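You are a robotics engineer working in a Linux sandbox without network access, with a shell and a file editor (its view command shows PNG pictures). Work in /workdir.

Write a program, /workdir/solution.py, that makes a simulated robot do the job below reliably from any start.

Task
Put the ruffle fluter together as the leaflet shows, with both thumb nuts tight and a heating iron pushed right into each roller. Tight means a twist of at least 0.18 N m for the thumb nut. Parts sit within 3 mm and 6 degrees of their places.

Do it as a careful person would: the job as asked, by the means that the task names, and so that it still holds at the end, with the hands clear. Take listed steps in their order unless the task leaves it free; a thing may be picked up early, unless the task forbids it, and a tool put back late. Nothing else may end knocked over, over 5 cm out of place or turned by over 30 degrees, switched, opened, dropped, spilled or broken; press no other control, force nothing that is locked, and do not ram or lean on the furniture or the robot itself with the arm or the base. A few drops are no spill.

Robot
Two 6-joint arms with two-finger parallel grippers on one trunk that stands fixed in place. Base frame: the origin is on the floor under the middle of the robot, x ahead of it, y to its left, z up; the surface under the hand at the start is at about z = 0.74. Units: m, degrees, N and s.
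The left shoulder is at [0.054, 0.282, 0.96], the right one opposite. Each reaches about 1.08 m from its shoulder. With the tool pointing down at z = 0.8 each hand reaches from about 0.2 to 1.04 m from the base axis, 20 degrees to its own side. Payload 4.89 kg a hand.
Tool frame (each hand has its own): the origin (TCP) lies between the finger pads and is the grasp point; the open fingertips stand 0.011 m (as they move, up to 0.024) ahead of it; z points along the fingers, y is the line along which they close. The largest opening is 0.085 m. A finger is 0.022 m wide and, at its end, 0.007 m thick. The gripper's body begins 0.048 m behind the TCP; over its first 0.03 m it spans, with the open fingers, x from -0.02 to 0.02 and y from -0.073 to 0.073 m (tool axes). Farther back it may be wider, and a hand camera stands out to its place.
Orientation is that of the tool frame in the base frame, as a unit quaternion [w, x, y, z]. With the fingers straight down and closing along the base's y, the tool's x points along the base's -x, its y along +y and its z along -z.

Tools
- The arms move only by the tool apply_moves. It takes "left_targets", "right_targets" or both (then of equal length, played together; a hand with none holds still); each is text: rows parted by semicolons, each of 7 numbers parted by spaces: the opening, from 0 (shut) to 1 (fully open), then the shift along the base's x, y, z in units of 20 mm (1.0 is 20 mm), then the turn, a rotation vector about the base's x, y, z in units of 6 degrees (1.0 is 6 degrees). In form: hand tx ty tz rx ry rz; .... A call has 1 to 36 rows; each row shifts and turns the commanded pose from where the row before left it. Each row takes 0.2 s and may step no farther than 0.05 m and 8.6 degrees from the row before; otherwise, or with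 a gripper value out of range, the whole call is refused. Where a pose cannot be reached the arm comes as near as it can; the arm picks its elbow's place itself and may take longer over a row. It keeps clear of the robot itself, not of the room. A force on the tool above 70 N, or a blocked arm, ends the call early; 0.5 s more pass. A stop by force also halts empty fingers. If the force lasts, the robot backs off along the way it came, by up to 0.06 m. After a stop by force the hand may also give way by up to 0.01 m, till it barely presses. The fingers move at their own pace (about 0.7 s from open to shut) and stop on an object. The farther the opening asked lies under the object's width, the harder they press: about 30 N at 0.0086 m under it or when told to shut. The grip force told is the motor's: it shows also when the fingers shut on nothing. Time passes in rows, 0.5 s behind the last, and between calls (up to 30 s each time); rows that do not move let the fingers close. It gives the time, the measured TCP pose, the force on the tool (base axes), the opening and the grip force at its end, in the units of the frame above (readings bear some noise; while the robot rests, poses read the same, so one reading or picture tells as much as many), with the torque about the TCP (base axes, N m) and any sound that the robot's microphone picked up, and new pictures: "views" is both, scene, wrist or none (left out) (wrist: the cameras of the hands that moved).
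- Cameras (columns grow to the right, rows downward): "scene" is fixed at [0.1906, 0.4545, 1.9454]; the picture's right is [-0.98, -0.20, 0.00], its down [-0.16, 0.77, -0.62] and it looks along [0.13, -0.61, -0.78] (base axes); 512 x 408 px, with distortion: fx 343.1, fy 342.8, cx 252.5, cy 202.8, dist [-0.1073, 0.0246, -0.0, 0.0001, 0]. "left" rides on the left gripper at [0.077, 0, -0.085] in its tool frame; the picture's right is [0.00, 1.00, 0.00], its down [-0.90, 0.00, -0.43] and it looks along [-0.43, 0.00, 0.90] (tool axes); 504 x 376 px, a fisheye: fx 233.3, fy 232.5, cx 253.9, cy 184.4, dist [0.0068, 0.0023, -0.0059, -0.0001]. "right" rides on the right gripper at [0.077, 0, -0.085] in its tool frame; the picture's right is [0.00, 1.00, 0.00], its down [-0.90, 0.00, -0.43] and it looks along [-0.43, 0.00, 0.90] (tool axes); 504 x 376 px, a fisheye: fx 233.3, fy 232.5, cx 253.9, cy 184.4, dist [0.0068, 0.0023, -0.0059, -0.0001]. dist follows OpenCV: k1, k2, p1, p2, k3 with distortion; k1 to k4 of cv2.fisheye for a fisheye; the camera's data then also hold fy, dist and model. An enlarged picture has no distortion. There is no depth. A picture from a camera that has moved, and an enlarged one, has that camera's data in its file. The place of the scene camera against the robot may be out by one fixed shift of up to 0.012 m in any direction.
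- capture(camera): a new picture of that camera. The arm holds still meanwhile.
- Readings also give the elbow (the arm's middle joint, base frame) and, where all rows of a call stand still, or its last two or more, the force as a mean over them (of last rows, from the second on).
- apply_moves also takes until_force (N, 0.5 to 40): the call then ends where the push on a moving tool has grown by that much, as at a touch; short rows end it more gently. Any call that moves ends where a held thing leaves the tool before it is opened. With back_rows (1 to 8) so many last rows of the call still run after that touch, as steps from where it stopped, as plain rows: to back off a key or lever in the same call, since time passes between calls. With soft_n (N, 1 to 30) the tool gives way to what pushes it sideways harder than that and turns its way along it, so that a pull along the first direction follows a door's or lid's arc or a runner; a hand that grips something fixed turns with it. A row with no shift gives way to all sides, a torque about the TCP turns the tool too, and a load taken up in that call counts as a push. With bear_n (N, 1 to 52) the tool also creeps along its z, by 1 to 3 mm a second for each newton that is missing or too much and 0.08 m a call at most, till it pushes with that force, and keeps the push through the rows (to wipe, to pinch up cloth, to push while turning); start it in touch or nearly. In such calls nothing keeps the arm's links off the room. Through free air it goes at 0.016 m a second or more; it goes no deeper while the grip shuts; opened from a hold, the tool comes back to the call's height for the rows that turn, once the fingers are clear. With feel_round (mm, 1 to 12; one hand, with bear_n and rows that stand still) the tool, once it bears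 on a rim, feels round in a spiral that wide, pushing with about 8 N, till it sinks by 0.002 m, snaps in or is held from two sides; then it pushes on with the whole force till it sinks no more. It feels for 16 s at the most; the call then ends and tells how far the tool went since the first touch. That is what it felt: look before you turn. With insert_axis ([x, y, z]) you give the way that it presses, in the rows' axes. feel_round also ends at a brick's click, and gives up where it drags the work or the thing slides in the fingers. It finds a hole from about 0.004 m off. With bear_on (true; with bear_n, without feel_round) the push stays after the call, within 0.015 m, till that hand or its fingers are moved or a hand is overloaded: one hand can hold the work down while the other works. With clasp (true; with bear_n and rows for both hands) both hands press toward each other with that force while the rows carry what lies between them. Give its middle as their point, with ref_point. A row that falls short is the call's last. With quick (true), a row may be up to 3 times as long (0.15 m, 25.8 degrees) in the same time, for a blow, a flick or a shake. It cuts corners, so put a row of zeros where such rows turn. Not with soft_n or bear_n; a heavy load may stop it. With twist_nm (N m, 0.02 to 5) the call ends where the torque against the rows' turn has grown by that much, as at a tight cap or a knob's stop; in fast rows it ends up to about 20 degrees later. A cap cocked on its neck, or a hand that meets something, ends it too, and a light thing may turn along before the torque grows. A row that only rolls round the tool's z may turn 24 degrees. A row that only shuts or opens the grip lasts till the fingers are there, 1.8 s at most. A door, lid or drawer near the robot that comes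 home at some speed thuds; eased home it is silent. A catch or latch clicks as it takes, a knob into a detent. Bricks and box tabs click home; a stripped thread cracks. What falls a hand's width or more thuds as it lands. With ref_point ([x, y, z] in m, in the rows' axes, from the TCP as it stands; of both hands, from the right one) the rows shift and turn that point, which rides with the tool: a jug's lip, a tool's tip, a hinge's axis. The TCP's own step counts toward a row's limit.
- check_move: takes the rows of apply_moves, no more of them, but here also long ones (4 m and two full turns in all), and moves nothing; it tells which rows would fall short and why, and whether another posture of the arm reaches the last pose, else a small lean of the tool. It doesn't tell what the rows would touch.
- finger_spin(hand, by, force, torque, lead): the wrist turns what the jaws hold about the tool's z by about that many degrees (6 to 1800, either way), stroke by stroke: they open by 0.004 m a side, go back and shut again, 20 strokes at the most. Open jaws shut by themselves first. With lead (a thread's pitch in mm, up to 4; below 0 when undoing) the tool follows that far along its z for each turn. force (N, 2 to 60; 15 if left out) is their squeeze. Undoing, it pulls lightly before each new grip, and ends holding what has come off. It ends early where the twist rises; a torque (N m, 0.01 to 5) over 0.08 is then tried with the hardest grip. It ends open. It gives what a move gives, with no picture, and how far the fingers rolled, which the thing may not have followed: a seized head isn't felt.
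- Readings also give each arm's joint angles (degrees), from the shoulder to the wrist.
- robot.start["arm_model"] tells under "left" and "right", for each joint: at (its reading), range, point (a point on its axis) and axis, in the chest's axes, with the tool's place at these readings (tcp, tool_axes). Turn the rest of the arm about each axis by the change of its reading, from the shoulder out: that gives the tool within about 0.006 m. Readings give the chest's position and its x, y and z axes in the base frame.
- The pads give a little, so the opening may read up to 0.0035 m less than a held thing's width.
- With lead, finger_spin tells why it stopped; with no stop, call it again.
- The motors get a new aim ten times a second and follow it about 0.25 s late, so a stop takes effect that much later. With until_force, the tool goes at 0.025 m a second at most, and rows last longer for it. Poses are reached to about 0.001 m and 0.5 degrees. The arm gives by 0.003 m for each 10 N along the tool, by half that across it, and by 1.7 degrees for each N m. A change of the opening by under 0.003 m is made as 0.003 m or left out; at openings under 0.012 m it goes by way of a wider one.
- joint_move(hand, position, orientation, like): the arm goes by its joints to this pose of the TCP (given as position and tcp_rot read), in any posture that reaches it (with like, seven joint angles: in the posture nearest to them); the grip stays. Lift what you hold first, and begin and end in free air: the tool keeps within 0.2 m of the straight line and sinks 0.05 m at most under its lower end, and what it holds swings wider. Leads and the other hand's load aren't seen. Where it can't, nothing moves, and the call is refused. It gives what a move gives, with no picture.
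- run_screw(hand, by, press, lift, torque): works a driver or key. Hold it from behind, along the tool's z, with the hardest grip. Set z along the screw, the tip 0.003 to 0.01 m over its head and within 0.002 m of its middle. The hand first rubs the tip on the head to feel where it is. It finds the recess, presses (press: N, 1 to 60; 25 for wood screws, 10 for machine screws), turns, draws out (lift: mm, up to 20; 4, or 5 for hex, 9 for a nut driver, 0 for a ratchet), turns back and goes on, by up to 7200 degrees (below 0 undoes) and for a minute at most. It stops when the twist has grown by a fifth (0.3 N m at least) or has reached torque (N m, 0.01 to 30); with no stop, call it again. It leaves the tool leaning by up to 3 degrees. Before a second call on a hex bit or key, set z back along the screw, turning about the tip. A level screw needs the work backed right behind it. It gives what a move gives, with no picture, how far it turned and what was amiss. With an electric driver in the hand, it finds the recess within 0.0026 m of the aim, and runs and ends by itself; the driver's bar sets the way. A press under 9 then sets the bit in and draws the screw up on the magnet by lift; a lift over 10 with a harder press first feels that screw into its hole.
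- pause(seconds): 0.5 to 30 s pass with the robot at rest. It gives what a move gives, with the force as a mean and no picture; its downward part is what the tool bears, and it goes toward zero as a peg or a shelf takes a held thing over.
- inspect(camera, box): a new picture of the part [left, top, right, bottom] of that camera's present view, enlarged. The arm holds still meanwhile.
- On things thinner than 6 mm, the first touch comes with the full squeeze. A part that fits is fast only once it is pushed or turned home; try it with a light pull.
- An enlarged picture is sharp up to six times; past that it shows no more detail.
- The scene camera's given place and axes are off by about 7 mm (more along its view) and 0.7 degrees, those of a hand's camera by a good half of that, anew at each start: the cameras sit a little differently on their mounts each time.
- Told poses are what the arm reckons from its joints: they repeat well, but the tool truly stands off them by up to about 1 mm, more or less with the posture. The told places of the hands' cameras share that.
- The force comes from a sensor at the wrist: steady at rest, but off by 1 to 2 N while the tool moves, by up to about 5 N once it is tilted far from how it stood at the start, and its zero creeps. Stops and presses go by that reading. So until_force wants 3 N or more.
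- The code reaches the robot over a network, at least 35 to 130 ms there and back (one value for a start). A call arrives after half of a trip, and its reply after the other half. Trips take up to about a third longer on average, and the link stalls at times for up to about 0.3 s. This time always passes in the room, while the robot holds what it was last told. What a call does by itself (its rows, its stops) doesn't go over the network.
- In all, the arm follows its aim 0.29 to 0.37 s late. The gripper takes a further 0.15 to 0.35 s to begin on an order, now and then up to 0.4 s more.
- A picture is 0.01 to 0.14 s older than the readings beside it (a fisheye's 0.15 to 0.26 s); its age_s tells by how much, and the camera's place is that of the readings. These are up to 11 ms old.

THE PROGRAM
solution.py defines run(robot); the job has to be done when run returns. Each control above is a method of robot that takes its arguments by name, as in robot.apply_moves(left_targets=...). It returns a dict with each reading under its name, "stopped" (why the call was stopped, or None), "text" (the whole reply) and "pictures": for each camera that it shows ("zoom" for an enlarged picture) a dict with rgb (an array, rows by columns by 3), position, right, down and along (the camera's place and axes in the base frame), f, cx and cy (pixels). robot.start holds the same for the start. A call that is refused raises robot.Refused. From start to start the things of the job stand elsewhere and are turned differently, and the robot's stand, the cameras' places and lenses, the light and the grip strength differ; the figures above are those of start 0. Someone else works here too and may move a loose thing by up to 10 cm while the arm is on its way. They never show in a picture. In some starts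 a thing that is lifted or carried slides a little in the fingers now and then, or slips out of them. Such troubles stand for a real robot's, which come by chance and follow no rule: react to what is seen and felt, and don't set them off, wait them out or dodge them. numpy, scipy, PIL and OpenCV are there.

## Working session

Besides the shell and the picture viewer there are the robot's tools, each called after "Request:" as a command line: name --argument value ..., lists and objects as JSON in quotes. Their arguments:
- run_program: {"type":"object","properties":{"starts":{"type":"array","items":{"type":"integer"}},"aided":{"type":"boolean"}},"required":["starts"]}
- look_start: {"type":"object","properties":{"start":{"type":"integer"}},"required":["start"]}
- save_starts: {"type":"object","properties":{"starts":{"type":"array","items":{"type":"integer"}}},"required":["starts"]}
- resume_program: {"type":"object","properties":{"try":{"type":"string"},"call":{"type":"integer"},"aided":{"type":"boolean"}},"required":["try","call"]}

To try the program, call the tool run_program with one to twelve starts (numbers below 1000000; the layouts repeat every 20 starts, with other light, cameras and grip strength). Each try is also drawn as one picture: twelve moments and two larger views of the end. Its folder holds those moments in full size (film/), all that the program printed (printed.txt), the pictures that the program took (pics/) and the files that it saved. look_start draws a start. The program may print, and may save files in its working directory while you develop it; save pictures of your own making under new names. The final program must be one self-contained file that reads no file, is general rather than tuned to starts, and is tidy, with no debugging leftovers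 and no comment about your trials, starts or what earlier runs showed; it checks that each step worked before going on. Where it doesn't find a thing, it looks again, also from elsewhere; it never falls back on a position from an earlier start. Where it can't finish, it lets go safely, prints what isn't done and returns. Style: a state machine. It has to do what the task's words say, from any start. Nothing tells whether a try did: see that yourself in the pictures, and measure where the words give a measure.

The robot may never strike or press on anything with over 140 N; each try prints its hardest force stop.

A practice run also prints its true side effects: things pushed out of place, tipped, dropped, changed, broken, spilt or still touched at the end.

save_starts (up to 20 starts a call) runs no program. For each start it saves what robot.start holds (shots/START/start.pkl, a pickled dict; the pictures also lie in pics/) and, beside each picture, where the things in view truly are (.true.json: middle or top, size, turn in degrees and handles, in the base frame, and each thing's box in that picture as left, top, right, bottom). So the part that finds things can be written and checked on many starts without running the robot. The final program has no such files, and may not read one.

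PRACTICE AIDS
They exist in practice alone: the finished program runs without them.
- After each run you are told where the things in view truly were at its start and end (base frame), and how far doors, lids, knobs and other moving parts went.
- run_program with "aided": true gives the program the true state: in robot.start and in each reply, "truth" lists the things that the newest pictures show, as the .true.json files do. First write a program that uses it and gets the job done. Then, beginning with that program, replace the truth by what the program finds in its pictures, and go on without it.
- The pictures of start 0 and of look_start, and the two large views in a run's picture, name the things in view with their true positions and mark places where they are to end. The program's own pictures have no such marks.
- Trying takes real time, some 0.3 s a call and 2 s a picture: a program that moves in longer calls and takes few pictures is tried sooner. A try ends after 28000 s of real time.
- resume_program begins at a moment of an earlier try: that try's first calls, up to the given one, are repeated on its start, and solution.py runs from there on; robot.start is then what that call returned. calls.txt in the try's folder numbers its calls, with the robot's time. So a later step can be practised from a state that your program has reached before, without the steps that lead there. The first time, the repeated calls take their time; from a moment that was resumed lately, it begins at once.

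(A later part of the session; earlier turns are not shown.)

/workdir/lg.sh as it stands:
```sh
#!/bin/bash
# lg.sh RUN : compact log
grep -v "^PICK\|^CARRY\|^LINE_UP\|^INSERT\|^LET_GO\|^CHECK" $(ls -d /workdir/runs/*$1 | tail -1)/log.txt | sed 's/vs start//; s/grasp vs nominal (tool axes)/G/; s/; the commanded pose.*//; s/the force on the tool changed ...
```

```bash
cd /workdir && cat src/f_scene.py src/ff_survey.py
```

```text
# ---------------------------------------------------------------- what is on the table

@dataclass(eq=False)
class Thing:
    kind: Kind
    pose: np.ndarray
    quality: float = 1.0      # how well the pictures bore it out
    measured: bool = False    # seen close up from several sides

    @property
    def body(self):
        return self.kind.shape, self.pose

    @property
    def middle(self):
        return carry(self.pose, self.kind.shape.middle)

    def distance(self, other, most):
        return separation(*self.body, *other.body, most)


class Ground:
    """A map of the table: where it is free, and how high the unknown things on it may stand."""

    CORNER, CELLS, CELL = np.array([0.2, -0.62]), (200, 250), 5 * MM
    STEEPNESS = (1.75, 3.5)

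    def __init__(self, views, level, bodies, earlier=None):
        self.level = level
        steps = np.moveaxis(np.indices(self.CELLS), 0, -1)
        self.places = np.dstack([self.CORNER + steps * self.CELL, np.full(self.CELLS, level)])
        seen, bare, explained = np.zeros((3, *self.CELLS), np.uint8)
        for view in views:
            pixels = view.project(self.places)
            inside = view.inside(pixels)
            columns, rows = np.round(pixels[inside]).astype(int).T
            seen[inside] |= 1 - view.silhouette([view.gripper], 6)[rows, columns]
            bare[inside] |= view.bare(level)[rows, columns]
            explained[inside] |= view.silhouette(bodies, 10)[rows, columns]
        if earlier:
            bare |= earlier.free & (seen == 0)
        free = cv2.morphologyEx(bare | explained, cv2.MORPH_CLOSE, np.ones((2, 2), np.uint8))
        pieces = cv2.connectedComponents(cv2.morphologyEx(free, cv2.MORPH_OPEN, disc(1)), connectivity=4)[1]
        self.free = pieces == np.bincount(pieces[pieces > 0], minlength=2).argmax()
        self.depths = distance_transform_edt(~self.free, self.CELL)
        table = self.places[self.free & (bare > 0)]
        rise = distance_transform_edt(~self.free, np.multiply(self.STEEPNESS, self.CELL))
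        on_or_beyond = self.outline(np.vstack([table, table + X]))
        self.heights = np.where(on_or_beyond & ~self.free, np.minimum(rise + 5 * MM, 0.24), 0)

    def cells(self, points):
        cells = np.round((points[:, :2] - self.CORNER) / self.CELL).astype(np.int32)
        return np.clip(cells, 0, np.subtract(self.CELLS, 1)).astype(np.int32)

    def outline(self, points):
        """The cells within the convex hull of the points."""
        hull = cv2.convexHull(np.ascontiguousarray(self.cells(points)[:, ::-1]))
        return cv2.fillConvexPoly(np.zeros(self.CELLS, np.uint8), hull, 1) > 0

    def depth(self, point):
        """How far a point is from where the table is free."""
        return self.depths[tuple(self.cells(point[None])[0])]

    def clearance(self, points):
        """The table's level is well known, so that a small gap to it counts for more."""
        heights = self.heights[tuple(self.cells(points).T)]
        above = points[:, 2] - self.level
        return np.where(heights > 0, (above - heights) / 2, 2 * above).min()


class Scene:
    """What is known of the table and the things on it."""

    def __init__(self):
        self.frame = self.rack = self.ground = self.workplace = None
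        self.steps, self.loose, self.fitted = leaflet_steps(), [], {}

    @property
    def undone(self):
        return [step for step in self.steps if step not in self.fitted]

    def lacks(self, kind):
        """Whether fewer parts of the kind are known than are still needed."""
        return sum(thing.kind is kind for thing in self.loose) < sum(step.kind is kind for step in self.undone)

    def has_room(self, thing):
        """Whether no known thing takes up the same place."""
        core = carry(thing.pose, (thing.kind.shape.ribs + thing.kind.shape.middle) / 2)
        return all(other.kind.shape.distance(carry(inverse(other.pose), core), MM) > -2 * MM
                   for other in self.things() if other.kind is not RACK and not (thing.kind is IRON and other.kind in (CRANK, PLAIN)))

    @property
    def level(self):
        return self.frame.pose[2, 3] if self.frame else 0.74

    def things(self, without=None):
        return [thing for thing in (self.frame, self.rack, *self.fitted.values(), *self.loose)
                if thing and thing is not without]

    def bodies(self, without=None):
        return [thing.body for thing in self.things(without)]

    def clearance(self, bodies, most, without=None):
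        """The bodies' least distance from anything, if it is under `most`."""
        room = most
        for shape, pose in bodies if self.ground else ():
            room = min(room, self.ground.clearance(carry(pose, shape.ribs)))
            for other in self.bodies(without):
                if room > 0:
                    room = min(room, separation(shape, pose, *other, room))
        return room

    def free_spots(self, thing):
        """Places on the table for the thing, among the other parts; the roomy and near ones first."""
        ground, free = self.ground, self.ground.free.copy()
        for other in self.things(without=thing):
            free &= ~ground.outline(carry(other.pose, other.kind.shape.hull))
        room = distance_transform_edt(free, ground.CELL) - thing.kind.shape.radius
        off_frame = np.linalg.norm(ground.places - self.frame.middle, axis=2)
        merit = (np.minimum(room, 0.06) + 0.3 * np.minimum(off_frame, 0.2)
                 - 0.05 * np.linalg.norm(ground.places - thing.middle, axis=2)
                 - 0.3 * np.maximum(np.linalg.norm(ground.places - (0.58, 0, self.level), axis=2), 0.2))
        left = self.workplace & (room > 10 * MM)
        while left.any():
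            spot = ground.places[left][merit[left].argmax()]
            left &= np.linalg.norm(ground.places - spot, axis=2) > 0.08
            yield spot


class Hands:
    """The two arms. Only one of them is out over the table at a time."""

    def __init__(self, robot, scene):
        self.arms = [Arm(robot, side) for side in ("right", "left")]
        self.scene = scene

    def route(self, arm, goal, load):
        """Up, across and down, no higher than is needed to pass over everything."""
        def clear(pose):
            bodies = arm.bodies(pose, max(arm.opening, arm.asked)) + [(shape, pose @ grasp) for shape, grasp in load]
            return self.scene.clearance(bodies, 0.02) > 0.014

        def raised(pose):
            return next((above for above in (moved(pose, up * Z) for up in np.arange(0, 0.25, 0.012)) if clear(above)), pose)

        distance, angle = gap(arm.pose, goal)
        if distance < 0.012 and angle < 10:
            return [goal]
        ends = raised(arm.pose), raised(goal)
        for height in self.scene.level + np.arange(0.07, 0.37, 0.02):
            start, end = (at_height(pose, max(height, pose[2, 3])) for pose in ends)
            if all(clear(pose) for pose in arm.way(start, end, 0.02)):
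                break
        return [start, end, goal]

    def travel(self, arm, goal, load=()):
        """Takes the hand to the goal. Its load is a list of shapes with their poses in the tool's axes."""
        for other in self.arms:
            if other is not arm:
                self.park(other)
        arm.go(*self.route(arm, goal, load))

    def park(self, arm):
        if gap(arm.pose, arm.home)[0] > 0.02:
            arm.go(*self.route(arm, arm.home, ()))

    def look(self, arm, point, radius, without=None):
        view = arm.look(point, radius)
        view.hiders = [view.gripper, *self.scene.bodies(without)]
        return view

    def look_from(self, stands, point, radius, without=None):
        """A picture from the first of the stands (arm, tool pose) that is within reach and clear."""
        for arm, pose in stands:
            if arm.slack(pose) > 0.01 and self.scene.clearance(arm.bodies(pose, FULL_OPENING), 0.03) > 0.025:
                self.travel(arm, pose)
                return self.look(arm, point, radius, without)
        raise Trouble("there is no place to look from")

    def nearest_first(self, point):
        """The arms, the one that has the shorter way to the point first."""
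        return sorted(self.arms, key=lambda arm: np.linalg.norm(arm.pose[:3, 3] - point))

    def look_at(self, thing, distance, margin, ways):
        """A picture from the side that shows most of the thing and of where it is along those ways."""
        shape, others = thing.kind.shape, self.scene.bodies(without=thing)
        stands = []
        for (rank, arm), slant, azimuth in itertools.product(enumerate(self.nearest_first(thing.middle)),
                                                             (5, 20, 35, 50), range(-120, 121, 30)):
            pose = arm.viewpoint(thing.middle, distance, slant, azimuth)
            eye = arm.camera(pose)[:3, 3]
            points = carry(thing.pose, shape.outline(carry(inverse(thing.pose), eye))[0])[::3]
            shown = (~hidden(points, eye, others)).sum()
            across = np.linalg.norm(np.cross(unit(eye - thing.middle), ways), axis=1).prod()
            stands.append((shown * across * 0.75 ** rank * (1 - abs(azimuth) / 900), arm, pose))
        stands.sort(key=lambda stand: -stand[0])
        return self.look_from([stand[1:] for stand in stands], thing.middle, shape.radius + margin, without=thing)


# ---------------------------------------------------------------- finding the parts

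FLAT = (3, 3, 0, 0, 0, 6)    # leeway of a thing whose height and tilt are known
LYING = (3, 3, 0.5, 0.3, 0.3, 6)
ANYHOW = (4, 4, 8, 8, 8, 8)
MAYBE, LIKELY, SURE = 0.42, 0.56, 0.7    # quality of a find


def lying_on(kind, up, level, middle, yaw):
    return shift(middle[0], middle[1], level) @ turn(Z, yaw) @ kind.resting(up)


def all_yaws(kind, up, rough):
    if kind is NUT and up[2]:
        return [0]
    return np.arange(0, 360, np.degrees(2.2 * rough / kind.shape.radius))


def rated(kind, fit, view):
    """The thing that a fit stands for. Its quality tells of its edges, its colour and how much of it shows."""
    shown = view.inside(view.project(carry(fit.pose, kind.shape.ribs))).mean()
    quality = 0.65 * fit.share + 0.35 * view.stands_out(kind, fit.pose)
    return Thing(kind, fit.pose, quality * min(1, 0.55 + shown / 2))


def search(view, kind, level, ups, known=(), ground=None):
    """Fits the kind, lying on that level, to each patch of its colour and about its size."""
    shape = kind.shape
    narrow, wide, long = np.sort(shape.size)
    slender, rough = long > 2 * wide, max(1.5 * MM, shape.radius / 25)
    for middle, direction, length, width in view.patches(kind.tints, level + shape.size[2] / 2, 2 * long, known):
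        if length < 0.45 * long or width < 0.3 * narrow or ground and ground.depth(middle) > wide / 2 + 15 * MM:
            continue
        lengthwise = direction + np.array([0, -3, 3, 180, 177, 183])
        fits = []
        for up in ups:
            yaws = lengthwise if slender and length > 1.8 * width else all_yaws(kind, up, rough)
            fits.append(best_fit([view], shape, [lying_on(kind, up, level, middle, yaw) for yaw in yaws],
                                 LYING, abs(length - long) / 2 + 0.25 * wide, rough))
        yield rated(kind, best(fits), view)


class Surveyor:
    """Looks over the table and enters what it finds in the scene."""

    # Each round looks from other places: the shift of the tiles, the least slant and the azimuth.
    ROUNDS = (((0, 0), 5, 0), ((-0.06, 0.07), 15, 45), ((0.05, -0.07), 15, -45))

    def __init__(self, hands):
        self.hands, self.scene = hands, hands.scene
        self.rounds = 0

    def survey(self):
        """Finds all loose parts anew."""
        scene, again = self.scene, self.scene.workplace is not None
        views = self.take_tiles()
        if not scene.frame:
            self.measure_frame(views)
        scene.loose = []
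        scene.ground = Ground(views, scene.level, scene.bodies(), scene.ground)
        kinds = (CRANK, PLAIN, YOKE, FEED, IRON, NUT, HALF, DOUBLE, BUFFER)
        for kind in kinds:
            self.take_in(kind, self.lying_as_usual(views, kind))
        self.find_rack(views)
        if again and any(map(scene.lacks, kinds)):
            frame_views = self.circle_frame(self.hands.nearest_first(scene.frame.middle)[0])
            for kind in kinds:
                self.take_in(kind, self.fallen(views + frame_views, frame_views, kind))
        scene.ground = Ground(views, scene.level, scene.bodies(), scene.ground)
        if not again:
            scene.workplace = scene.ground.outline(np.vstack([carry(pose, shape.hull) for shape, pose in scene.bodies()]))

    def seek(self, kind, point):
        """Looks round a point for a part that has left it."""
        scene, point = self.scene, np.array([*point[:2], self.scene.level + 0.02])
        arm = self.hands.nearest_first(point)[0]
        views, frame_views = [], []
        for azimuth in (0, 60, -60):
            stands = ((hand, hand.viewpoint(point, 0.38, slant, azimuth * share)) for hand in (arm, *self.hands.arms)
                      for slant in range(5 + 20 * bool(azimuth), 56, 10) for share in (1, 0.5))
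            views.append(self.hands.look_from(stands, point, 0.15))
        self.take_in(kind, self.lying_as_usual(views, kind))
        if scene.lacks(kind) and np.linalg.norm(point - scene.frame.middle) < 0.2:
            frame_views = self.circle_frame(arm)
        self.take_in(kind, self.fallen(views + frame_views, frame_views, kind))

    def take_tiles(self):
        (dx, dy), least, azimuth = self.ROUNDS[self.rounds % len(self.ROUNDS)]
        self.rounds += 1
        views = []
        for arm, rows in zip(self.hands.arms, ((-0.31, -0.07), (0.41, 0.17))):
            own = []
            for x, y in (*((x, rows[0]) for x in (0.43, 0.67, 0.91)), *((x, rows[1]) for x in (0.91, 0.67, 0.43))):
                point = np.array([x + dx, y + dy, self.scene.level + 0.01])
                stands = ((arm, arm.viewpoint(point, distance, slant, a)) for distance in (0.4, 0.46)
                          for slant in range(least, 56, 5) for a in (azimuth, 0))
                own.append(self.hands.look_from(stands, point, 0.15))
            if arm.sight.table_colour is None:
                arm.sight.learn_colour(own)
            views += own
        return views

    def circle_frame(self, arm):
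        views, middle = [], self.scene.frame.middle
        for distance, slant, azimuth in ((0.26, 25, 90), (0.28, 5, 45), (0.26, 42, 0), (0.28, 5, -45), (0.26, 25, -90)):
            stands = ((arm, arm.viewpoint(middle, distance + farther, slant, azimuth * share))
                      for farther in (0, 0.04, 0.08) for share in (1, 0.7, 0.4))
            views.append(self.hands.look_from(stands, middle, 0.115))
        return views

    def measure_frame(self, views):
        """Finds the frame, and by it how each camera sits on its hand."""
        scene = self.scene
        found = [thing for view in views for thing in search(view, FRAME, scene.level, [Z])]
        if not found:
            raise Trouble("the frame is not to be seen")
        try:
            rough = max(found, key=lambda thing: thing.quality).pose
            scene.frame = Thing(FRAME, shift(*rough[:2, 3], scene.level) @ turn(Z, heading(rough[:3, 0])))
            scene.ground = Ground(views, scene.level, scene.bodies())
            poses = []
            for arm in self.hands.nearest_first(scene.frame.middle):
                close_views = self.circle_frame(arm)
                for view in close_views:
                    view.hiders = [view.gripper]
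                poses.append(calibrate(close_views, scene.frame.pose))
            scene.frame = Thing(FRAME, between(*poses, 0.5))
        except Trouble:
            scene.frame = None
            raise

    def on_levels(self, views, kind, levels, ups):
        """What may be a part of that kind that lies so high above the table, the best first."""
        scene, found = self.scene, []
        alike = [thing.body for thing in scene.things() if set(thing.kind.tints) & set(kind.tints)]
        for view, level in itertools.product(views, levels):
            view.hiders = [view.gripper, *scene.bodies()]
            found += search(view, PLAIN if kind is CRANK else kind, scene.level + level * MM, ups, alike, scene.ground)
        return sorted(found, key=lambda thing: -thing.quality)

    def lying_as_usual(self, views, kind):
        yield from self.on_levels(views, kind, [{IRON: 27, PLAIN: 15, CRANK: 15}.get(kind, 0)], kind.ups[:kind.usual])

    def fallen(self, views, frame_views, kind):
        """What may be a part that has fallen into the frame, or lies any way up on the table or the plate."""
        scene = self.scene
        for view in frame_views:
            view.hiders = [view.gripper, *scene.bodies()]
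        for step in [step for step in scene.undone if step.kind is kind][:2] if frame_views else ():
            starts = [scene.frame.pose @ step.before(distance) for distance in np.arange(0, step.lead_in, 2 * MM)]
            fit = best_fit(frame_views, kind.shape, starts, (1, 1, 2, 4, 4, 4))
            if fit.share > 0.55:
                yield Thing(kind, fit.pose, measured=True)
        yield from self.on_levels(views, kind, (0, 12), kind.ups)

    def take_in(self, kind, guesses):
        """Enters the guesses that prove true, until no part of the kind is lacking."""
        scene, looked_at = self.scene, []
        for thing in guesses if scene.lacks(kind) else ():
            if thing.quality < MAYBE or not scene.has_room(thing):
                continue
            if not thing.measured and (thing.quality < SURE or kind in (CRANK, PLAIN, IRON)):
                if len(looked_at) > 3 or any(thing.distance(other, MM) < 0 for other in looked_at):
                    continue
                looked_at.append(thing)
                thing = self.examine(thing)
            if thing.quality > LIKELY and scene.has_room(thing) and scene.lacks(thing.kind):
                scene.loose.append(thing)
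            if not scene.lacks(kind):
                break

    def examine(self, guess):
        """Measures a thing close up, from above and from its side."""
        kind, level, middle = guess.kind, self.scene.level, guess.middle
        shape, slender = kind.shape, kind in (PLAIN, IRON)
        views = [self.hands.look_at(guess, 0.2 + shape.radius / 2, 0.045 if slender else 0.02, ways)
                 for ways in ([X, Y] * 3, [Z] + [guess.pose[:3, 0]] * 3 * slender)]
        if slender:
            starts = [swung(guess.pose, middle, Z, end + yaw) for end in (0, 180) for yaw in np.arange(-9, 10, 1.5)]
            flat = best_fit(views[:1], shape, starts, (4, 4, 8, 0, 0, 4), 20 * MM, 2 * MM, tries=4).pose
            middle = carry(flat, shape.middle)
            starts = [moved(swung(flat, middle, np.cross(Z, flat[:3, 0]), pitch), (level + height * MM - middle[2]) * Z)
                      for height in range(5, 52, 4) for pitch in range(-12, 13, 3)]
            fit = best_fit(views, shape, starts, ANYHOW, 12 * MM, 2 * MM)
        else:
            fit = best(best_fit(views, shape, [lying_on(kind, up, level + z, middle, yaw)
                                               for yaw in all_yaws(kind, up, 1.5 * MM) for z in (0, 12 * MM)],
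                                ANYHOW, 10 * MM) for up in kind.ups)
        fit = shaken(views, shape, fit, ANYHOW)
        thing = rated(kind, fit, views[0])
        if kind is PLAIN:
            cranked = best_fit(views, CRANK.shape, [fit.pose @ twin for twin in PLAIN.twins], (1, 1, 1, 10, 1, 1),
                               axes=fit.pose[:3, :3], tries=6)
            if cranked.merit > fit.merit and self.scene.lacks(CRANK) or not self.scene.lacks(PLAIN):
                return Thing(CRANK, cranked.pose, thing.quality)
        return thing

    def find_rack(self, views):
        """The rack has the table's colour; it is sought under the things that lie up in the air."""
        scene, starts = self.scene, [self.scene.rack.pose] if self.scene.rack else []
        for thing in scene.loose:
            if thing.kind in (PLAIN, CRANK, IRON) and thing.pose[2, 3] > scene.level + 0.03:
                base = at_height(shift(*thing.pose[:3, 3]), scene.level) @ turn(Z, heading(thing.pose[:3, 0]))
                slots = ((51, 52.3), (51, 97.5)) if thing.kind is IRON else ((0, 0), (0, -60))
                starts += [base @ shift(x * MM) @ end @ shift(y=-y * MM) for x, y in slots for end in END_FOR_END]
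        if starts:
            middle = np.median([start[:3, 3] for start in starts], axis=0)
            near = sorted(views, key=lambda view: np.linalg.norm(view.project(middle) - view.centre))[:3]
            for view in near:
                view.hiders = [view.gripper, *scene.bodies(without=scene.rack)]
            scene.rack = Thing(RACK, best_fit(near, RACK.shape, starts, FLAT, 8 * MM, 2 * MM).pose)
```

```bash
cd /workdir && ./lg.sh 019_start3 | sed -n '/CHOOSE.*left rubber buffer/,$p' | cut -c1-900 | head -120
```

```text
CHOOSE call 281 view 62 t 534.0 left rubber buffer
   plan right rubber buffer [0.464 -0.16 0.747] -> left rubber buffer tilts 0 0 grip [0 0 34.6] [0 -1.0 0] open 30.8 standoff 6.0 cost 3.7 goalcost 0 cpu 3.5
   fit 62 rubber buffer share 0.1 merit -119  [2.1 2.7 0] [0 0 0.6]
   !!! Trouble the rubber buffer is not where it was seen
RECOVER call 285 view 63 t 549.2 
SEEK call 285 view 63 t 549.2 
   last loose rubber buffer [0.5542 -0.1977 0.7473] up [0 0 1.0] q 0.84
CHOOSE call 294 view 66 t 565.8 left rubber buffer
   plan right rubber buffer [0.554 -0.198 0.747] -> left rubber buffer tilts 0 0 grip [0 0 34.6] [0 -1.0 0] open 30.8 standoff 6.0 cost 3.7 goalcost 0 cpu 4.3
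   fit 66 rubber buffer share 0.98 merit 137  [0 0.5 0] [0 0 0.2]
   !!! Trouble the fingers did not shut on the rubber buffer
   opening 9.6 G [0.2 0 3.0] [-0.1 0.1 0.4]
RECOVER call 304 view 67 t 583.9 
SEEK call 306 view 67 t 587.5 
   last loose rubber buffer [0.5547 -0.1978 0.7473] up [0 0 1.0] q 0.9
CHOOSE call 315 view 70 t 601.9 left rubber buffer
   plan right rubber buffer [0.555 -0.198 0.747] -> left rubber buffer tilts 0 0 grip [0 0 34.6] [0 -1.0 0] open 30.8 standoff 6.0 cost 3.7 goalcost 0 cpu 3.5
   fit 70 rubber buffer share 0.94 merit 128  [-0.4 -0.1 0] [0 0 0.1]
   opening 17.9 G [0.2 0 -0.5] [-0.4 0.2 0.1]
   fit 71 rubber buffer share 0.8 merit 78  [-2.4 0.4 3.7] [0 -2.7 0.4]
   opening 17.9 G [-2.1 0.3 3.2] [-0.4 -2.6 0.5]
   fit 72 rubber buffer share 0.82 merit 80  [-0.6 -1.2 0.1] [-0.1 0.3 -0.5]
   fit 72 rubber buffer share 0.83 merit 83  [0 -0.1 -0.8] [0.2 0.6 0.3]
   fit 72 frame share 0.89 merit 78  [-0.9 -0.5 0] [0 0 0]
   opening 17.9 G [-2.1 -1.0 2.6] [-0.3 -1.7 0.3]
   at [0.2 0.7 7.9] [0.1 -0.2 -0.5] force [0.6 2.0 1.6]
   fit 73 rubber buffer share 0.71 merit 57  [0.3 0.2 0.5] [1.5 0.1 -0.3]
CHOOSE call 341 view 74 t 644.8 right rubber buffer
   plan right rubber buffer [0.563 -0.089 0.747] -> free spot tilts 15 15 grip [-6.0 0 29.4] [-0.97 0 -0.26] open 43.9 standoff 0 cost 4.8 goalcost 0 cpu 2.6
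   fit 74 rubber buffer share 0.97 merit 125  [-0.9 -0.7 0] [0 0 0.1]
   opening 30.7 G [0.3 0 0] [0.1 -0.3 -0.1]
   fit 75 rubber buffer share 0.79 merit 61  [-0.8 -0.4 0.8] [-0.1 0 0.3]
   fit 75 rubber buffer share 0.77 merit 54  [0 -0.6 -1.0] [-0.1 0.4 -0.1]
   opening 30.7 G [0.3 -1.0 -0.1] [-0.1 0.2 0.1]
   fit 76 rubber buffer share 0.76 merit 56  [-0.6 0.5 1.8] [0.1 -1.2 0]
   fit 76 rubber buffer share 0.73 merit 50  [0 0 -0.8] [0 0.3 -0.1]
   fit 76 frame share 0 merit 0  [0 0 0] [0 0 0]
   opening 30.7 G [0.3 -0.6 0.9] [-0.1 -0.6 0]
   stop 362 right [0.4543 -0.126 0.7698] stopped in row 7 (right hand): touch
   at [0.3 -0.1 -0.9] [0 0 0.2] force [-1.0 2.8 1.7]
   fit 77 rubber buffer share 0.97 merit 142  [1.0 -0.1 -1.0] [0 0.2 -0.2]
CHOOSE call 367 view 78 t 684.1 right rubber buffer
   plan left rubber buffer [0.455 -0.121 0.746] -> right rubber buffer tilts 0 0 grip [0 0 34.6] [0 -1.0 0] open 30.8 standoff 6.0 cost 3.7 goalcost 0 cpu 2.0
   fit 78 rubber buffer share 0.85 merit 102  [-0.6 0.7 0] [0 0 0.3]
   opening 17.9 G [0.2 0 0.3] [0 -0.2 0.2]
   fit 79 rubber buffer share 0.86 merit 84  [-1.1 0.1 0.4] [-0.1 -2.2 -0.2]
   fit 79 rubber buffer share 0.91 merit 97  [0 0.1 -1.4] [-0.1 1.2 0]
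   opening 17.9 G [0.2 0.2 -0.7] [-0.2 -1.2 0.1]
   fit 80 rubber buffer share 0.77 merit 69  [-0.9 0.2 1.3] [-0.1 -1.2 -0.3]
   fit 80 rubber buffer share 0.82 merit 80  [0 0.1 -1.1] [-0.1 1.1 -0.1]
   fit 80 frame share 0.72 merit 89  [-0.1 0.2 0] [0 0 0]
   opening 17.9 G [0.2 0.5 -0.6] [-0.4 -1.3 -0.3]
   at [0 -0.1 8.4] [-0.1 -0.1 0] force [-2.3 0.7 6.0]
   fit 81 rubber buffer share 0.98 merit 143  [-0.2 1.0 0.7] [0 0 0.7]
CHOOSE call 390 view 82 t 727.1 yoke
   plan left yoke [0.742 0.143 0.753] -> yoke tilts 0 0 grip [0 0 35.1] [1.0 0 0] open 26.0 standoff 0 cost 0 goalcost 0 cpu 0.1
   fit 82 yoke share 0.76 merit 123  [-0.1 -0.6 0] [0 0 0]
   opening 14.1 G [-0.2 0 0.4] [0 -0.1 0.1]
   fit 83 yoke share 0.86 merit 162  [-0.2 -0.2 -0.9] [0.1 0.1 -0.1]
   fit 83 yoke share 0.86 merit 156  [0 -0.2 -0.1] [0 0 0.2]
   opening 14.1 G [-0.2 -0.4 -0.6] [0.1 0 0.2]
   fit 84 yoke share 0.79 merit 126  [0.9 0.1 0.5] [-0.2 -0.1 -0.4]
   fit 84 yoke share 0.76 merit 111  [0 0 0.9] [-0.2 -0.1 0.3]
   fit 84 frame share 0.91 merit 179  [0.3 0.3 0] [0 0 0]
   opening 14.1 G [-0.2 -0.2 0.7] [-0.3 -0.2 0]
   stop 407 left [0.6505 -0.0705 0.8932] stopped in row 6 (left hand): touch
   at [-0.2 0.2 7.1] [0 0.6 0.1] force [0.3 0.1 -3.4]
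   fit 85 yoke share 0.8 merit 115  [0.8 -0.3 -0.9] [-0.4 -3.9 -0.3]
   fit 85 frame share 0.89 merit 170  [0.4 0.2 0] [0 0 0]
   opening 14.1 G [0.6 -0.5 -0.2] [-0.7 -4.1 -0.3]
   stop 415 left [0.6494 -0.0686 0.8908] stopped in row 6 (left hand): touch
   at [0.4 -0.6 5.7] [0.1 0.1 -0.1] force [1.0 -0.3 -1.2]
   fit 86 yoke share 0.78 merit 103  [-0.3 0 0.8] [0.1 -3.1 -0.3]
   fit 86 yoke share 0.8 merit 103  [0 0 -0.3] [-0.1 -2.2 0.3]
   fit 86 frame share 0.89 merit 167  [0.2 0 0] [0 0 0]
   opening 14.1 G [0.6 -0.5 0.3] [-0.7 -9.4 -0.4]
   at [-0.8 -0.4 -0.2] [0.2 -0.4 0] force [0.3 -0.9 4.0]
   fit 87 yoke share 0.7 merit 150  [0.1 0.1 0.4] [0 -0.3 -0.2]
CHOOSE call 428 view 88 t 780.3 left thumb nut
   plan right thumb nut [0.839 -0.167 0.748] -> left thumb nut tilts 0 0 grip [0 0 30.7] [0.87 -0.5 0] open 37.4 standoff 0 cost 0.9 goalcost 0 cpu 3.5
   fit 88 thumb nut share 0.83 merit 67  [0.5 0.4 0] [0 0 -1.2]
   opening 25.9 G [-0.1 0 -0.1] [0.3 0.2 0.4]
   fit 89 thumb nut share 0.92 merit 81  [0.7 0.7 -0.4] [0 -1.4 0]
   fit 89 thumb nut share 0.89 merit 75  [0 0 0.9] [-0.1 -0.8 0.1]
   opening 25.9 G [-0.1 0.7 0.3] [0.2 -2.1 0.4]
   fit 90 thumb nut share 0.88 merit 73  [0.5 -1.4 -0.8] [-0.7 0.6 0]
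   fit 90 thumb nut share 0.84 merit 65  [0 -0.1 0.6] [-0.1 -0.6 0]
   fit 90 frame share 0.47 merit -2  [-0.3 -0.7 0] [0 0 0]
   opening 25.9 G [-0.1 -0.8 0.1] [-0.5 -2.1 0.4]
   stop 450 right [0.6693 -0.0118 0.8932] stopped in row 8 (right hand): touch
   at [0.5 -0.2 5.1] [0.1 -0.1 0.3] force [-1.7 1.2 2.3]
TIGHTEN call 450 view 91 t 818.7 
   stop 451 right [0.6698 -0.0116 0.8903] None clock: 884.4 | left_position: [0.4205 0.5797 1.1] | left_tcp_rot: [-0.001 0 1.0 0.001] | left_force: [0.5 0.5 0.8] | left_mean force: [0.3 0.48 0.68] | left_ft_torque: [-0.07 0.05 -0.01] | left_grip_width: 0.0208 | left_grasp_force: 0 | left_joint angles: [-43.7 -16.4 0 110.2 93.7 90.1 -43.7] | left_elbow: [-0.022 0.3319 1.3681] | right_position: [0.6698 -0.0116 0.8903] | right_tcp_rot: [0.001 0.903 0.429 -0.018] | right_force: [-1.1 2.0 0.8] | right_mean force: [-0.9 1.79 0.77] | right_ft_torque: [-0.29 -0.16 0] | right_grip_width: 0.0387 | right_grasp_force: 0 | right_joint angles: [23.4 39.4 0 73.6 110.9 90.2 152.6] | right_elbow: [0.305 -0.3068 1.2889] | chest position: [0 0.0002 0.9602] | chest axes: [[1.0 0 0] [0 1.0 0] [0 0 1.0]] | fingers rolled: 1060.0 | strokes: 7
   fit 91 thumb nut share 0.89 merit 89  [0.5 -0.5 2.0] [1.1 0.8 0.1]
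CHOOSE call 456 view 92 t 895.1 right thumb nut
   plan left thumb nut [0.825 0.059 0.748] -> right thumb nut tilts 0 0 grip [0 0 30.7] [0.97 0.26 0] open 37.4 standoff 0 cost 0.9 goalcost 0 cpu 2.1
   fit 92 thumb nut share 0.68 merit 38  [-1.1 0.7 0] [0 0 -2.7]
   opening 25.6 G [-0.2 0 -0.6] [-0.1 0.3 0.3]
   fit 93 thumb nut share 0.88 merit 77  [0.7 0.5 -1.8] [0.1 -4.4 -0.1]
   fit 93 thumb nut share 0.85 merit 68  [0 0 0.8] [0 -0.9 0]
   opening 25.6 G [-0.2 0.6 -1.6] [0 -5.0 0.2]
   fit 94 thumb nut share 0.8 merit 61  [-0.1 -0.3 -0.9] [-0.2 0.3 0]
   fit 94 thumb nut share 0.81 merit 64  [0 0 -0.1] [-0.1 0.2 0]
   fit 94 frame share 0.77 merit 48  [0.3 0.1 0] [0 0 0]
   opening 25.6 G [-0.2 0.3 -2.6] [-0.2 -4.5 0.2]
   stop 478 left [0.6701 -0.1295 0.8924] stopped in row 7 (left hand): touch
   at [-0.4 0.3 7.1] [0.2 0 0.1] force [-0.7 0.7 1.7]
TIGHTEN call 478 view 95 t 931.9 
   stop 479 left [0.6697 -0.129 0.8914] None clock: 996.4 | left_position: [0.6697 -0.129 0.8914] | left_tcp_rot: [-0.032 0.998 -0.045 -0.007] | left_force: [0.3 1.0 0.3] | left_mean force: [0.98 0.52 0.44] | left_ft_torque: [-0.12 0.03 0.01] | left_grip_width: 0.039 | left_grasp_force: 0.1 | left_joint angles: [33.4 52.8 0 49.0 99.2 92.7 -151.7] | left_elbow: [0.3389 0.2278 1.2169] | right_position: [0.4196 -0.5792 1.1009] | right_tcp_rot: [0 -0.002 1.0 0.001] | right_force: [-0.5 1.1 0.5] | right_mean force: [-0.47 1.11 0.43] | right_ft_torque: [-0.17 -0.08 -0.01] | right_grip_width: 0.0326 | right_grasp_force: 0 | right_joint angles: [-43.8 -16.6 0 110.1 93.5 90.0 -44.0] | right_elbow: [-0.0231 -0.3311 1.3669] | chest position: [0 0.0002 0.9602] | chest axes: [[1.0 0 0] [0 1.0 0] [0 0 1.0]] | fingers rolled: 1010.0 | strokes: 7
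   fit 95 thumb nut share 0.88 merit 87  [-0.5 -0.2 4.3] [0.8 -1.0 -0.1]
CHOOSE call 484 view 96 t 1006.9 right thumb nut
   plan left thumb nut [0.669 -0.128 0.869] -> right thumb nut tilts 1 0 grip [0 0 30.7] [0.97 0.26 0] open 37.4 standoff 0 cost -19.1 goalcost -20.0 cpu 1.5
   fit 96 thumb nut share 0.86 merit 74  [0.8 0 0] [0 0 -1.2]
   opening 25.0 G [0.2 0 0.1] [-0.4 0 -0.2]
   stop 491 left [0.6695 -0.1281 0.8924] stopped in row 2 (left hand): touch
   at [-0.3 0.2 4.2] [0.7 -0.6 -0.8] force [1.4 -0.1 0.7]
TIGHTEN call 491 view 97 t 1019.6 
   stop 492 left [0.6689 -0.1277 0.8903] None clock: 1084.2 | left_position: [0.6689 -0.1277 0.8903] | left_tcp_rot: [-0.001 0.999 -0.053 0] | left_force: [0.3 0.6 0.6] | left_mean force: [0.43 0.51 0.53] | left_ft_torque: [-0.08 0.06 0.01] | left_grip_width: 0.0381 | left_grasp_force: 0.1 | left_joint angles: [32.6 50.6 0 53.8 104.4 90.1 -153.5] | left_elbow: [0.3329 0.237 1.23] | right_position: [0.4196 -0.5792 1.1009] | right_tcp_rot: [0 -0.002 1.0 0.001] | right_force: [-1.0 1.4 0] | right_mean force: [-0.92 1.43 0.01] | right_ft_torque: [-0.21 -0.13 -0.02] | right_grip_width: 0.0326 | right_grasp_force: 0 | right_joint angles: [-43.8 -16.6 0 110.1 93.5 90.0 -44.0] | right_elbow: [-0.0231 -0.3311 1.3669] | chest position: [0 0.0002 0.9602] | chest axes: [[1.0 0 0] [0 1.0 0] [0 0 1.0]] | fingers rolled: 1010.0 | strokes: 7
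   fit 97 thumb nut share 0.86 merit 81  [-0.5 0.2 1.3] [1.1 -0.6 0]
CHOOSE call 497 view 98 t 1094.8 feed block
```

```bash
cd /workdir && for s in 2 3 6; do echo == $s; ./lg.sh 019_start$s | grep -A1 "fingers rolled" | sed -E 's/left_position.*chest axes[^|]*\|//' | cut -c1-400; done; ./lg.sh 019_start2 | sed -n '/CHOOSE.* yoke/,/CHOOSE.*left thumb/p' | cut -c1-200
```

```text
== 2
   stop 497 left [0.6195 -0.0132 0.8911] None clock: 941.4 |  fingers rolled: 1000.0 | strokes: 7
   fit 92 thumb nut share 0.9 merit 92  [0 -0.4 3.5] [0.9 -0.2 0.2]
--
   stop 514 left [0.6183 -0.0115 0.8889] None clock: 1035.7 |  fingers rolled: 1000.0 | strokes: 7
   fit 94 thumb nut share 0.89 merit 89  [0.2 -0.5 0.9] [0.4 -0.9 -0.3]
--
   stop 566 left [0.6188 -0.1281 0.8921] None clock: 1177.6 |  fingers rolled: 1010.0 | strokes: 7
   fit 102 thumb nut share 0.88 merit 87  [-0.2 -0.6 3.5] [0.9 -0.5 0]
--
   stop 584 right [0.6185 -0.1283 0.8889] None clock: 1274.7 |  fingers rolled: 1010.0 | strokes: 7
   fit 104 thumb nut share 0.85 merit 73  [0.1 -0.5 -0.6] [1.3 0.8 0]
== 3
   stop 451 right [0.6698 -0.0116 0.8903] None clock: 884.4 |  fingers rolled: 1060.0 | strokes: 7
   fit 91 thumb nut share 0.89 merit 89  [0.5 -0.5 2.0] [1.1 0.8 0.1]
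--
   stop 479 left [0.6697 -0.129 0.8914] None clock: 996.4 |  fingers rolled: 1010.0 | strokes: 7
   fit 95 thumb nut share 0.88 merit 87  [-0.5 -0.2 4.3] [0.8 -1.0 -0.1]
--
   stop 492 left [0.6689 -0.1277 0.8903] None clock: 1084.2 |  fingers rolled: 1010.0 | strokes: 7
   fit 97 thumb nut share 0.86 merit 81  [-0.5 0.2 1.3] [1.1 -0.6 0]
== 6
   stop 463 right [0.7203 -0.0114 0.8894] None clock: 867.6 |  fingers rolled: 1060.0 | strokes: 7
   fit 87 thumb nut share 0.76 merit 60  [0 -0.1 2.8] [1.5 0.6 0.2]
--
   stop 480 right [0.7182 -0.0125 0.8864] None clock: 958.1 |  fingers rolled: 1060.0 | strokes: 7
   fit 89 thumb nut share 0.85 merit 81  [0.6 -0.3 0.3] [1.5 0.3 -0.1]
--
   stop 505 left [0.7194 -0.1289 0.8826] None clock: 1065.7 |  fingers rolled: 1040.0 | strokes: 7
   fit 93 thumb nut share 0.86 merit 83  [-0.4 -0.4 3.2] [1.1 -0.8 -0.1]
--
   stop 523 right [0.7187 -0.128 0.8865] None clock: 1160.8 |  fingers rolled: 990.0 | strokes: 7
   fit 95 thumb nut share 0.87 merit 84  [0.4 -0.7 1.0] [1.4 0.2 0]
CHOOSE call 392 view 76 t 710.0 yoke
   plan left yoke [0.638 0.251 0.753] -> yoke tilts 0 0 grip [0 0 35.1] [-1.0 0 0] open 26.0 standoff 0 cost 0 goalcost 0 cpu 0.1
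   fit 76 yoke share 0.86 merit 175  [0.1 0.5 0] [0 0 0.3]
   opening 14.0 G [0.4 0.1 -0.7] [0.3 -0.2 0.1]
   fit 77 yoke share 0.86 merit 160  [-0.1 -0.3 -0.7] [-0.1 0.1 -0.4]
   fit 77 yoke share 0.82 merit 141  [0 0 0] [-0.1 -0.1 0]
   opening 14.0 G [0.4 -0.3 -1.5] [0.1 -0.2 -0.3]
   fit 78 yoke share 0.88 merit 161  [-0.2 0.6 1.8] [0.5 -0.6 0.2]
   fit 78 yoke share 0.87 merit 156  [0 0 -0.1] [0.1 -0.1 0]
   fit 78 frame share 0.93 merit 167  [0.1 0 0] [0 0 0]
   opening 14.0 G [0.4 0.4 0.2] [0.8 -0.8 -0.1]
   stop 414 left [0.5997 -0.0716 0.8902] stopped in row 7 (left hand): touch
   at [0.6 -0.1 4.5] [-0.2 0.1 0.1] force [0 0.7 -2.1]
   fit 79 yoke share 0.85 merit 148  [-0.3 -0.1 -0.4] [0.3 4.4 0]
   fit 79 frame share 0.92 merit 161  [0 -0.1 0] [0 0 0]
   opening 14.0 G [0.1 0.2 -0.1] [1.1 3.6 -0.1]
   stop 420 left [0.5997 -0.0695 0.89] stopped in row 7 (left hand): touch
   at [0.3 0 4.7] [-0.3 0.1 0.1] force [0.1 0.2 -2.7]
   fit 80 yoke share 0.85 merit 149  [-0.2 0.1 0.3] [0.1 4.7 0]
   fit 80 yoke share 0.82 merit 137  [0 0 -0.1] [0 0 0]
   fit 80 frame share 0.87 merit 101  [0 0.2 0] [0 0 0]
   opening 14.0 G [0.1 0.3 0] [1.2 8.3 -0.2]
   stop 428 left [0.5999 -0.0678 0.8899] stopped in row 6 (left hand): touch
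   at [0.8 0.5 4.7] [0.1 -0.1 0] force [0.2 -1.3 -1.1]
   fit 81 yoke share 0.64 merit 62  [1.3 -0.2 -0.4] [0 4.3 0.1]
   fit 81 frame share 0.94 merit 99  [0 -0.1 0] [0 0 0]
   opening 14.0 G [1.3 0.1 -0.4] [1.1 12.7 -0.1]
   stop 436 left [0.6001 -0.067 0.8909] stopped in row 7 (left hand): touch
   at [-0.1 0.5 6.1] [0.1 0.2 0.2] force [-0.6 1.7 -4.1]
   !!! Trouble the yoke does not go in
RECOVER call 437 view 82 t 767.3 
   stop 439 left [0.6171 0.1953 0.7742] stopped in row 8 (left hand): touch
SEEK call 441 view 82 t 776.9 
   last loose yoke [0.6221 0.1946 0.7535] up [0 0 1.0] q 0.96
CHOOSE call 450 view 85 t 790.8 yoke
   plan right yoke [0.622 0.195 0.754] -> yoke tilts 0 0 grip [0 0 35.1] [-1.0 0 0] open 26.0 standoff 0 cost 0 goalcost 0 cpu 0
   fit 85 yoke share 0.89 merit 193  [-0.2 -0.2 0] [0 0 -0.1]
   opening 14.0 G [-1.2 0.1 -0.9] [0.3 -0.1 -0.1]
   fit 86 yoke share 0.9 merit 173  [0 0.1 0.1] [0.1 0.2 0.1]
   fit 86 yoke share 0.91 merit 177  [0 0 0] [0 0 0]
   opening 14.0 G [-1.2 0.2 -0.8] [0.4 0.1 -0.1]
   fit 87 yoke share 0.84 merit 146  [-0.7 -0.5 0.4] [-0.2 -0.2 0.1]
   fit 87 yoke share 0.78 merit 121  [0 0 0.1] [0 -0.5 -0.2]
   fit 87 frame share 0.95 merit 171  [-0.3 -0.3 0] [0 0 0]
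   opening 14.0 G [-1.2 -0.4 -0.3] [0.2 -0.6 -0.1]
   at [-0.8 -0.3 -0.8] [0 0.1 -0.1] force [-0.6 1.0 2.5]
   fit 88 yoke share 0.78 merit 212  [0 0.3 -0.8] [0.3 0.2 -0.1]
CHOOSE call 478 view 89 t 840.9 left thumb nut
```

```bash
cd /workdir && ./lg.sh 019_start6 | sed -n '1,24p' | cut -c1-200;  ./lg.sh 019_start6 | sed -n '/CHOOSE.* feed block/,$p' | cut -c1-200; ls runs/019_start6
```

```text
SURVEY call 0 view 0 t 0 
   mount right [4.3 2.7 -2.9 0 0.2 0]
   mount left [1.3 -1.6 -2.4 0 0.3 0.2]
    frame [0.6887 -0.0704 0.804] yaw -89.9 up [0 0 1.0] q 1.0
    rack [0.7832 -0.3071 0.7597] yaw -108.6 up [0 0 1.0] q 1.0
    plain roller [0.7686 -0.3024 0.7847] yaw -108.6 up [-0.01 -0.04 1.0] q 0.74
    crank roller [0.4793 -0.2153 0.7552] yaw -112.5 up [0.16 0 0.99] q 0.68
    yoke [0.868 0.2683 0.7522] yaw 35.9 up [0 0 1.0] q 0.92
    feed block [0.6804 0.1068 0.766] yaw -77.0 up [0 0 1.0] q 0.82
    heating iron [0.8255 -0.3056 0.772] yaw -106.7 up [-0.04 0 1.0] q 0.56
    thumb nut [0.8281 -0.1628 0.7468] yaw -0.1 up [0 0 1.0] q 0.78
    thumb nut [0.8336 0.0218 0.747] yaw -3.9 up [0.01 0.01 1.0] q 0.83
    half bearing [0.5515 0.003 0.7472] yaw -57.4 up [0 0 -1.0] q 0.87
    half bearing [0.5995 0.2305 0.7472] yaw 30.2 up [0 0 1.0] q 0.84
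    half bearing [0.7842 0.0292 0.7471] yaw -104.1 up [0 0 1.0] q 0.83
    half bearing [0.5304 0.0525 0.7472] yaw 116.3 up [0 0 -1.0] q 0.79
    double bearing [0.6936 0.3317 0.7542] yaw -159.2 up [0 0 1.0] q 0.78
    double bearing [0.5041 0.2906 0.7549] yaw -91.7 up [0 0 1.0] q 0.78
    rubber buffer [0.8225 -0.0555 0.7462] yaw -124.9 up [0 0 1.0] q 0.88
    rubber buffer [0.8004 0.0767 0.7462] yaw 116.8 up [0 0 1.0] q 0.87
CHOOSE call 100 view 32 t 203.3 left lower half bearing
   plan left half bearing [0.6 0.23 0.747] -> left lower half bearing tilts 15 15 grip [0 6.2 31.2] [0 0.97 -0.26] open 30.8 standoff 10.0 cost 7.4 goalcost 0 cpu 5.6
   fit 32 half bearing share 0.97 merit 158  [0.2 -0.5 0] [0 0 0.1]
   opening 18.9 G [0.6 0 -0.5] [-0.2 0.1 0.2]
CHOOSE call 528 view 96 t 1170.9 feed block
   plan left feed block [0.68 0.107 0.766] -> feed block tilts 15 15 grip [0 -4.1 42.1] [0 0.97 0.26] open 83.8 standoff 0 cost 0.7 goalcost 0 cpu 0.2
   fit 96 feed block share 0.86 merit 145  [-0.9 -0.3 0] [0 0 -0.1]
   opening 72.0 G [-0.4 -0.3 0.5] [-0.5 -0.2 -0.4]
   fit 97 feed block share 0.91 merit 193  [-0.2 0.7 0.1] [0.1 0 0.5]
   fit 97 feed block share 0.91 merit 195  [0 0.1 -0.2] [-0.1 0 0]
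   opening 72.0 G [-0.4 0.5 0.4] [-0.5 -0.2 0.1]
   fit 98 feed block share 0.87 merit 85  [0.4 -0.1 0.1] [-0.3 0.8 -0.1]
   fit 98 feed block share 0.85 merit 81  [0 0 0.1] [0 -0.9 0]
   fit 98 frame share 0 merit 0  [0 0 0] [0 0 0]
   opening 72.0 G [-0.4 0.4 0.6] [-0.8 -0.4 -0.1]
   at [0.3 -0.1 -0.6] [0.1 -0.2 0.2] force [-0.7 -0.2 3.9]
   fit 99 feed block share 0.89 merit 219  [0 0.8 0.2] [-0.2 0.1 0.4]
CHOOSE call 555 view 100 t 1214.4 lower heating iron
   plan right heating iron [0.826 -0.306 0.772] -> lower heating iron tilts 28 41 grip [-26.3 0 19.6] [-0.87 0 -0.5] open 25.6 standoff 0 cost 6.4 goalcost 0 cpu 0.4
   fit 100 heating iron share 0.73 merit 79  [-1.6 1.6 0] [0 0 -1.9]
   opening 14.1 G [0.6 0.2 0.1] [-0.3 0.1 -0.1]
   fit 101 heating iron share 0.79 merit 77  [-2.6 -0.1 0.4] [0.3 -2.2 0.6]
   opening 14.1 G [-2.0 0.1 0.5] [0 -2.1 0.4]
   fit 102 heating iron share 0.6 merit 28  [0.2 0 0] [-0.2 -0.1 -0.3]
   fit 102 heating iron share 0.62 merit 34  [0 0 0.3] [0 -0.1 0]
   fit 102 frame share 0.44 merit -9  [0 -0.1 0] [0 0 0]
   opening 14.1 G [-2.0 0 0.8] [-0.2 -2.4 0.1]
   at [2.3 -0.2 -0.5] [0.2 0.3 0.3] force [1.2 3.2 -2.3]
   fit 103 heating iron share 0.52 merit 3  [-0.2 0.2 -0.1] [0 -0.6 -0.2]
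CHOOSE call 582 view 104 t 1258.2 upper heating iron
   !!! Trouble no heating iron is to be seen
RECOVER call 582 view 104 t 1258.2 
SURVEY call 582 view 104 t 1258.2 
   mount right [4.3 2.7 -2.9 0 0.2 0]
   mount left [1.3 -1.6 -2.4 0 0.3 0.2]
    frame [0.6887 -0.0704 0.804] yaw -89.9 up [0 0 1.0] q 1.0
    rack [0.7833 -0.3069 0.7597] yaw -108.6 up [0 0 1.0] q 1.0
    half bearing [0.7006 -0.0124 0.7812] yaw -89.9 up [0 0 1.0] q 1.0
    half bearing [0.7007 -0.1284 0.7812] yaw -89.9 up [0 0 1.0] q 1.0
    crank roller [0.7007 -0.0881 0.7789] yaw -89.9 up [0 0 1.0] q 1.0
    double bearing [0.7006 -0.0124 0.8042] yaw -89.9 up [0 0 1.0] q 1.0
    double bearing [0.7007 -0.1284 0.8042] yaw -89.9 up [0 0 1.0] q 1.0
    plain roller [0.7007 -0.0704 0.819] yaw -89.9 up [0 0 1.0] q 1.0
    half bearing [0.7006 -0.0124 0.8272] yaw -89.9 up [0 0 -1.0] q 1.0
    half bearing [0.7007 -0.1284 0.8272] yaw -89.9 up [0 0 -1.0] q 1.0
    rubber buffer [0.7006 -0.0124 0.8422] yaw -89.9 up [0 0 1.0] q 1.0
    rubber buffer [0.7007 -0.1284 0.8422] yaw -89.9 up [0 0 1.0] q 1.0
    yoke [0.7007 -0.0704 0.8623] yaw -89.9 up [0 0 1.0] q 1.0
    thumb nut [0.7196 -0.0123 0.8638] yaw -89.9 up [0 0 1.0] q 1.0
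    thumb nut [0.7197 -0.1283 0.8638] yaw -89.9 up [0 0 1.0] q 1.0
    feed block [0.6557 -0.0704 0.778] yaw -89.9 up [0 0 1.0] q 1.0
    heating iron [0.7006 -0.0357 0.789] yaw -89.9 up [0 0 1.0] q 1.0
    heating iron [0.8665 -0.3195 0.7732] yaw -108.6 up [-0.01 0 1.0] q 0.72
CHOOSE call 626 view 118 t 1324.7 upper heating iron
   plan right heating iron [0.867 -0.32 0.773] -> upper heating iron tilts 33 41 grip [-26.3 -5.1 18.9] [-0.87 0.13 -0.48] open 25.6 standoff 0 cost 6.8 goalcost 0 cpu 0.3
   fit 118 heating iron share 0.76 merit 88  [0.1 0.5 0] [0 0 0.1]
   opening 14.1 G [-0.2 0.1 -0.8] [0 0.1 -0.1]
   fit 119 heating iron share 0.75 merit 60  [-1.6 -0.4 0.9] [0.4 -0.8 0.7]
   opening 14.1 G [-1.8 -0.3 0] [0.4 -0.8 0.6]
   fit 120 heating iron share 0.81 merit 76  [-0.2 -0.5 0.2] [-0.1 -0.3 -0.2]
   fit 120 heating iron share 0.79 merit 70  [0 0 -0.2] [0 0 0]
   fit 120 frame share 0.59 merit 21  [-0.1 0.4 0] [0 0 0]
   opening 14.1 G [-1.8 -0.8 0] [0.4 -1.0 0.5]
   at [3.0 -0.3 0.1] [-0.2 -0.1 0] force [0.9 2.7 -2.1]
   fit 121 heating iron share 0.37 merit -18  [-1.4 0 0.2] [0 0 0.9]
   !!! Trouble the heating iron is not to be seen in its place
RECOVER call 652 view 122 t 1366.4 
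SEEK call 652 view 122 t 1366.4 
SURVEY call 676 view 130 t 1406.6 
   mount right [4.3 2.7 -2.9 0 0.2 0]
   mount left [1.3 -1.6 -2.4 0 0.3 0.2]
    frame [0.6887 -0.0704 0.804] yaw -89.9 up [0 0 1.0] q 1.0
    rack [0.7833 -0.3071 0.7597] yaw -108.7 up [0 0 1.0] q 1.0
    half bearing [0.7006 -0.0124 0.7812] yaw -89.9 up [0 0 1.0] q 1.0
    half bearing [0.7007 -0.1284 0.7812] yaw -89.9 up [0 0 1.0] q 1.0
    crank roller [0.7007 -0.0881 0.7789] yaw -89.9 up [0 0 1.0] q 1.0
    double bearing [0.7006 -0.0124 0.8042] yaw -89.9 up [0 0 1.0] q 1.0
    double bearing [0.7007 -0.1284 0.8042] yaw -89.9 up [0 0 1.0] q 1.0
    plain roller [0.7007 -0.0704 0.819] yaw -89.9 up [0 0 1.0] q 1.0
    half bearing [0.7006 -0.0124 0.8272] yaw -89.9 up [0 0 -1.0] q 1.0
    half bearing [0.7007 -0.1284 0.8272] yaw -89.9 up [0 0 -1.0] q 1.0
    rubber buffer [0.7006 -0.0124 0.8422] yaw -89.9 up [0 0 1.0] q 1.0
    rubber buffer [0.7007 -0.1284 0.8422] yaw -89.9 up [0 0 1.0] q 1.0
    yoke [0.7007 -0.0704 0.8623] yaw -89.9 up [0 0 1.0] q 1.0
    thumb nut [0.7196 -0.0123 0.8638] yaw -89.9 up [0 0 1.0] q 1.0
    thumb nut [0.7197 -0.1283 0.8638] yaw -89.9 up [0 0 1.0] q 1.0
    feed block [0.6557 -0.0704 0.778] yaw -89.9 up [0 0 1.0] q 1.0
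    heating iron [0.7006 -0.0357 0.789] yaw -89.9 up [0 0 1.0] q 1.0
    heating iron [0.7006 -0.0364 0.8189] yaw -90.1 up [0.01 0 1.0] q 1.0
FINISH call 741 view 151 t 1519.7 
calls.txt
film
film.png
log.txt
pics
printed.txt
snap
solution.py
start.pkl
views
```

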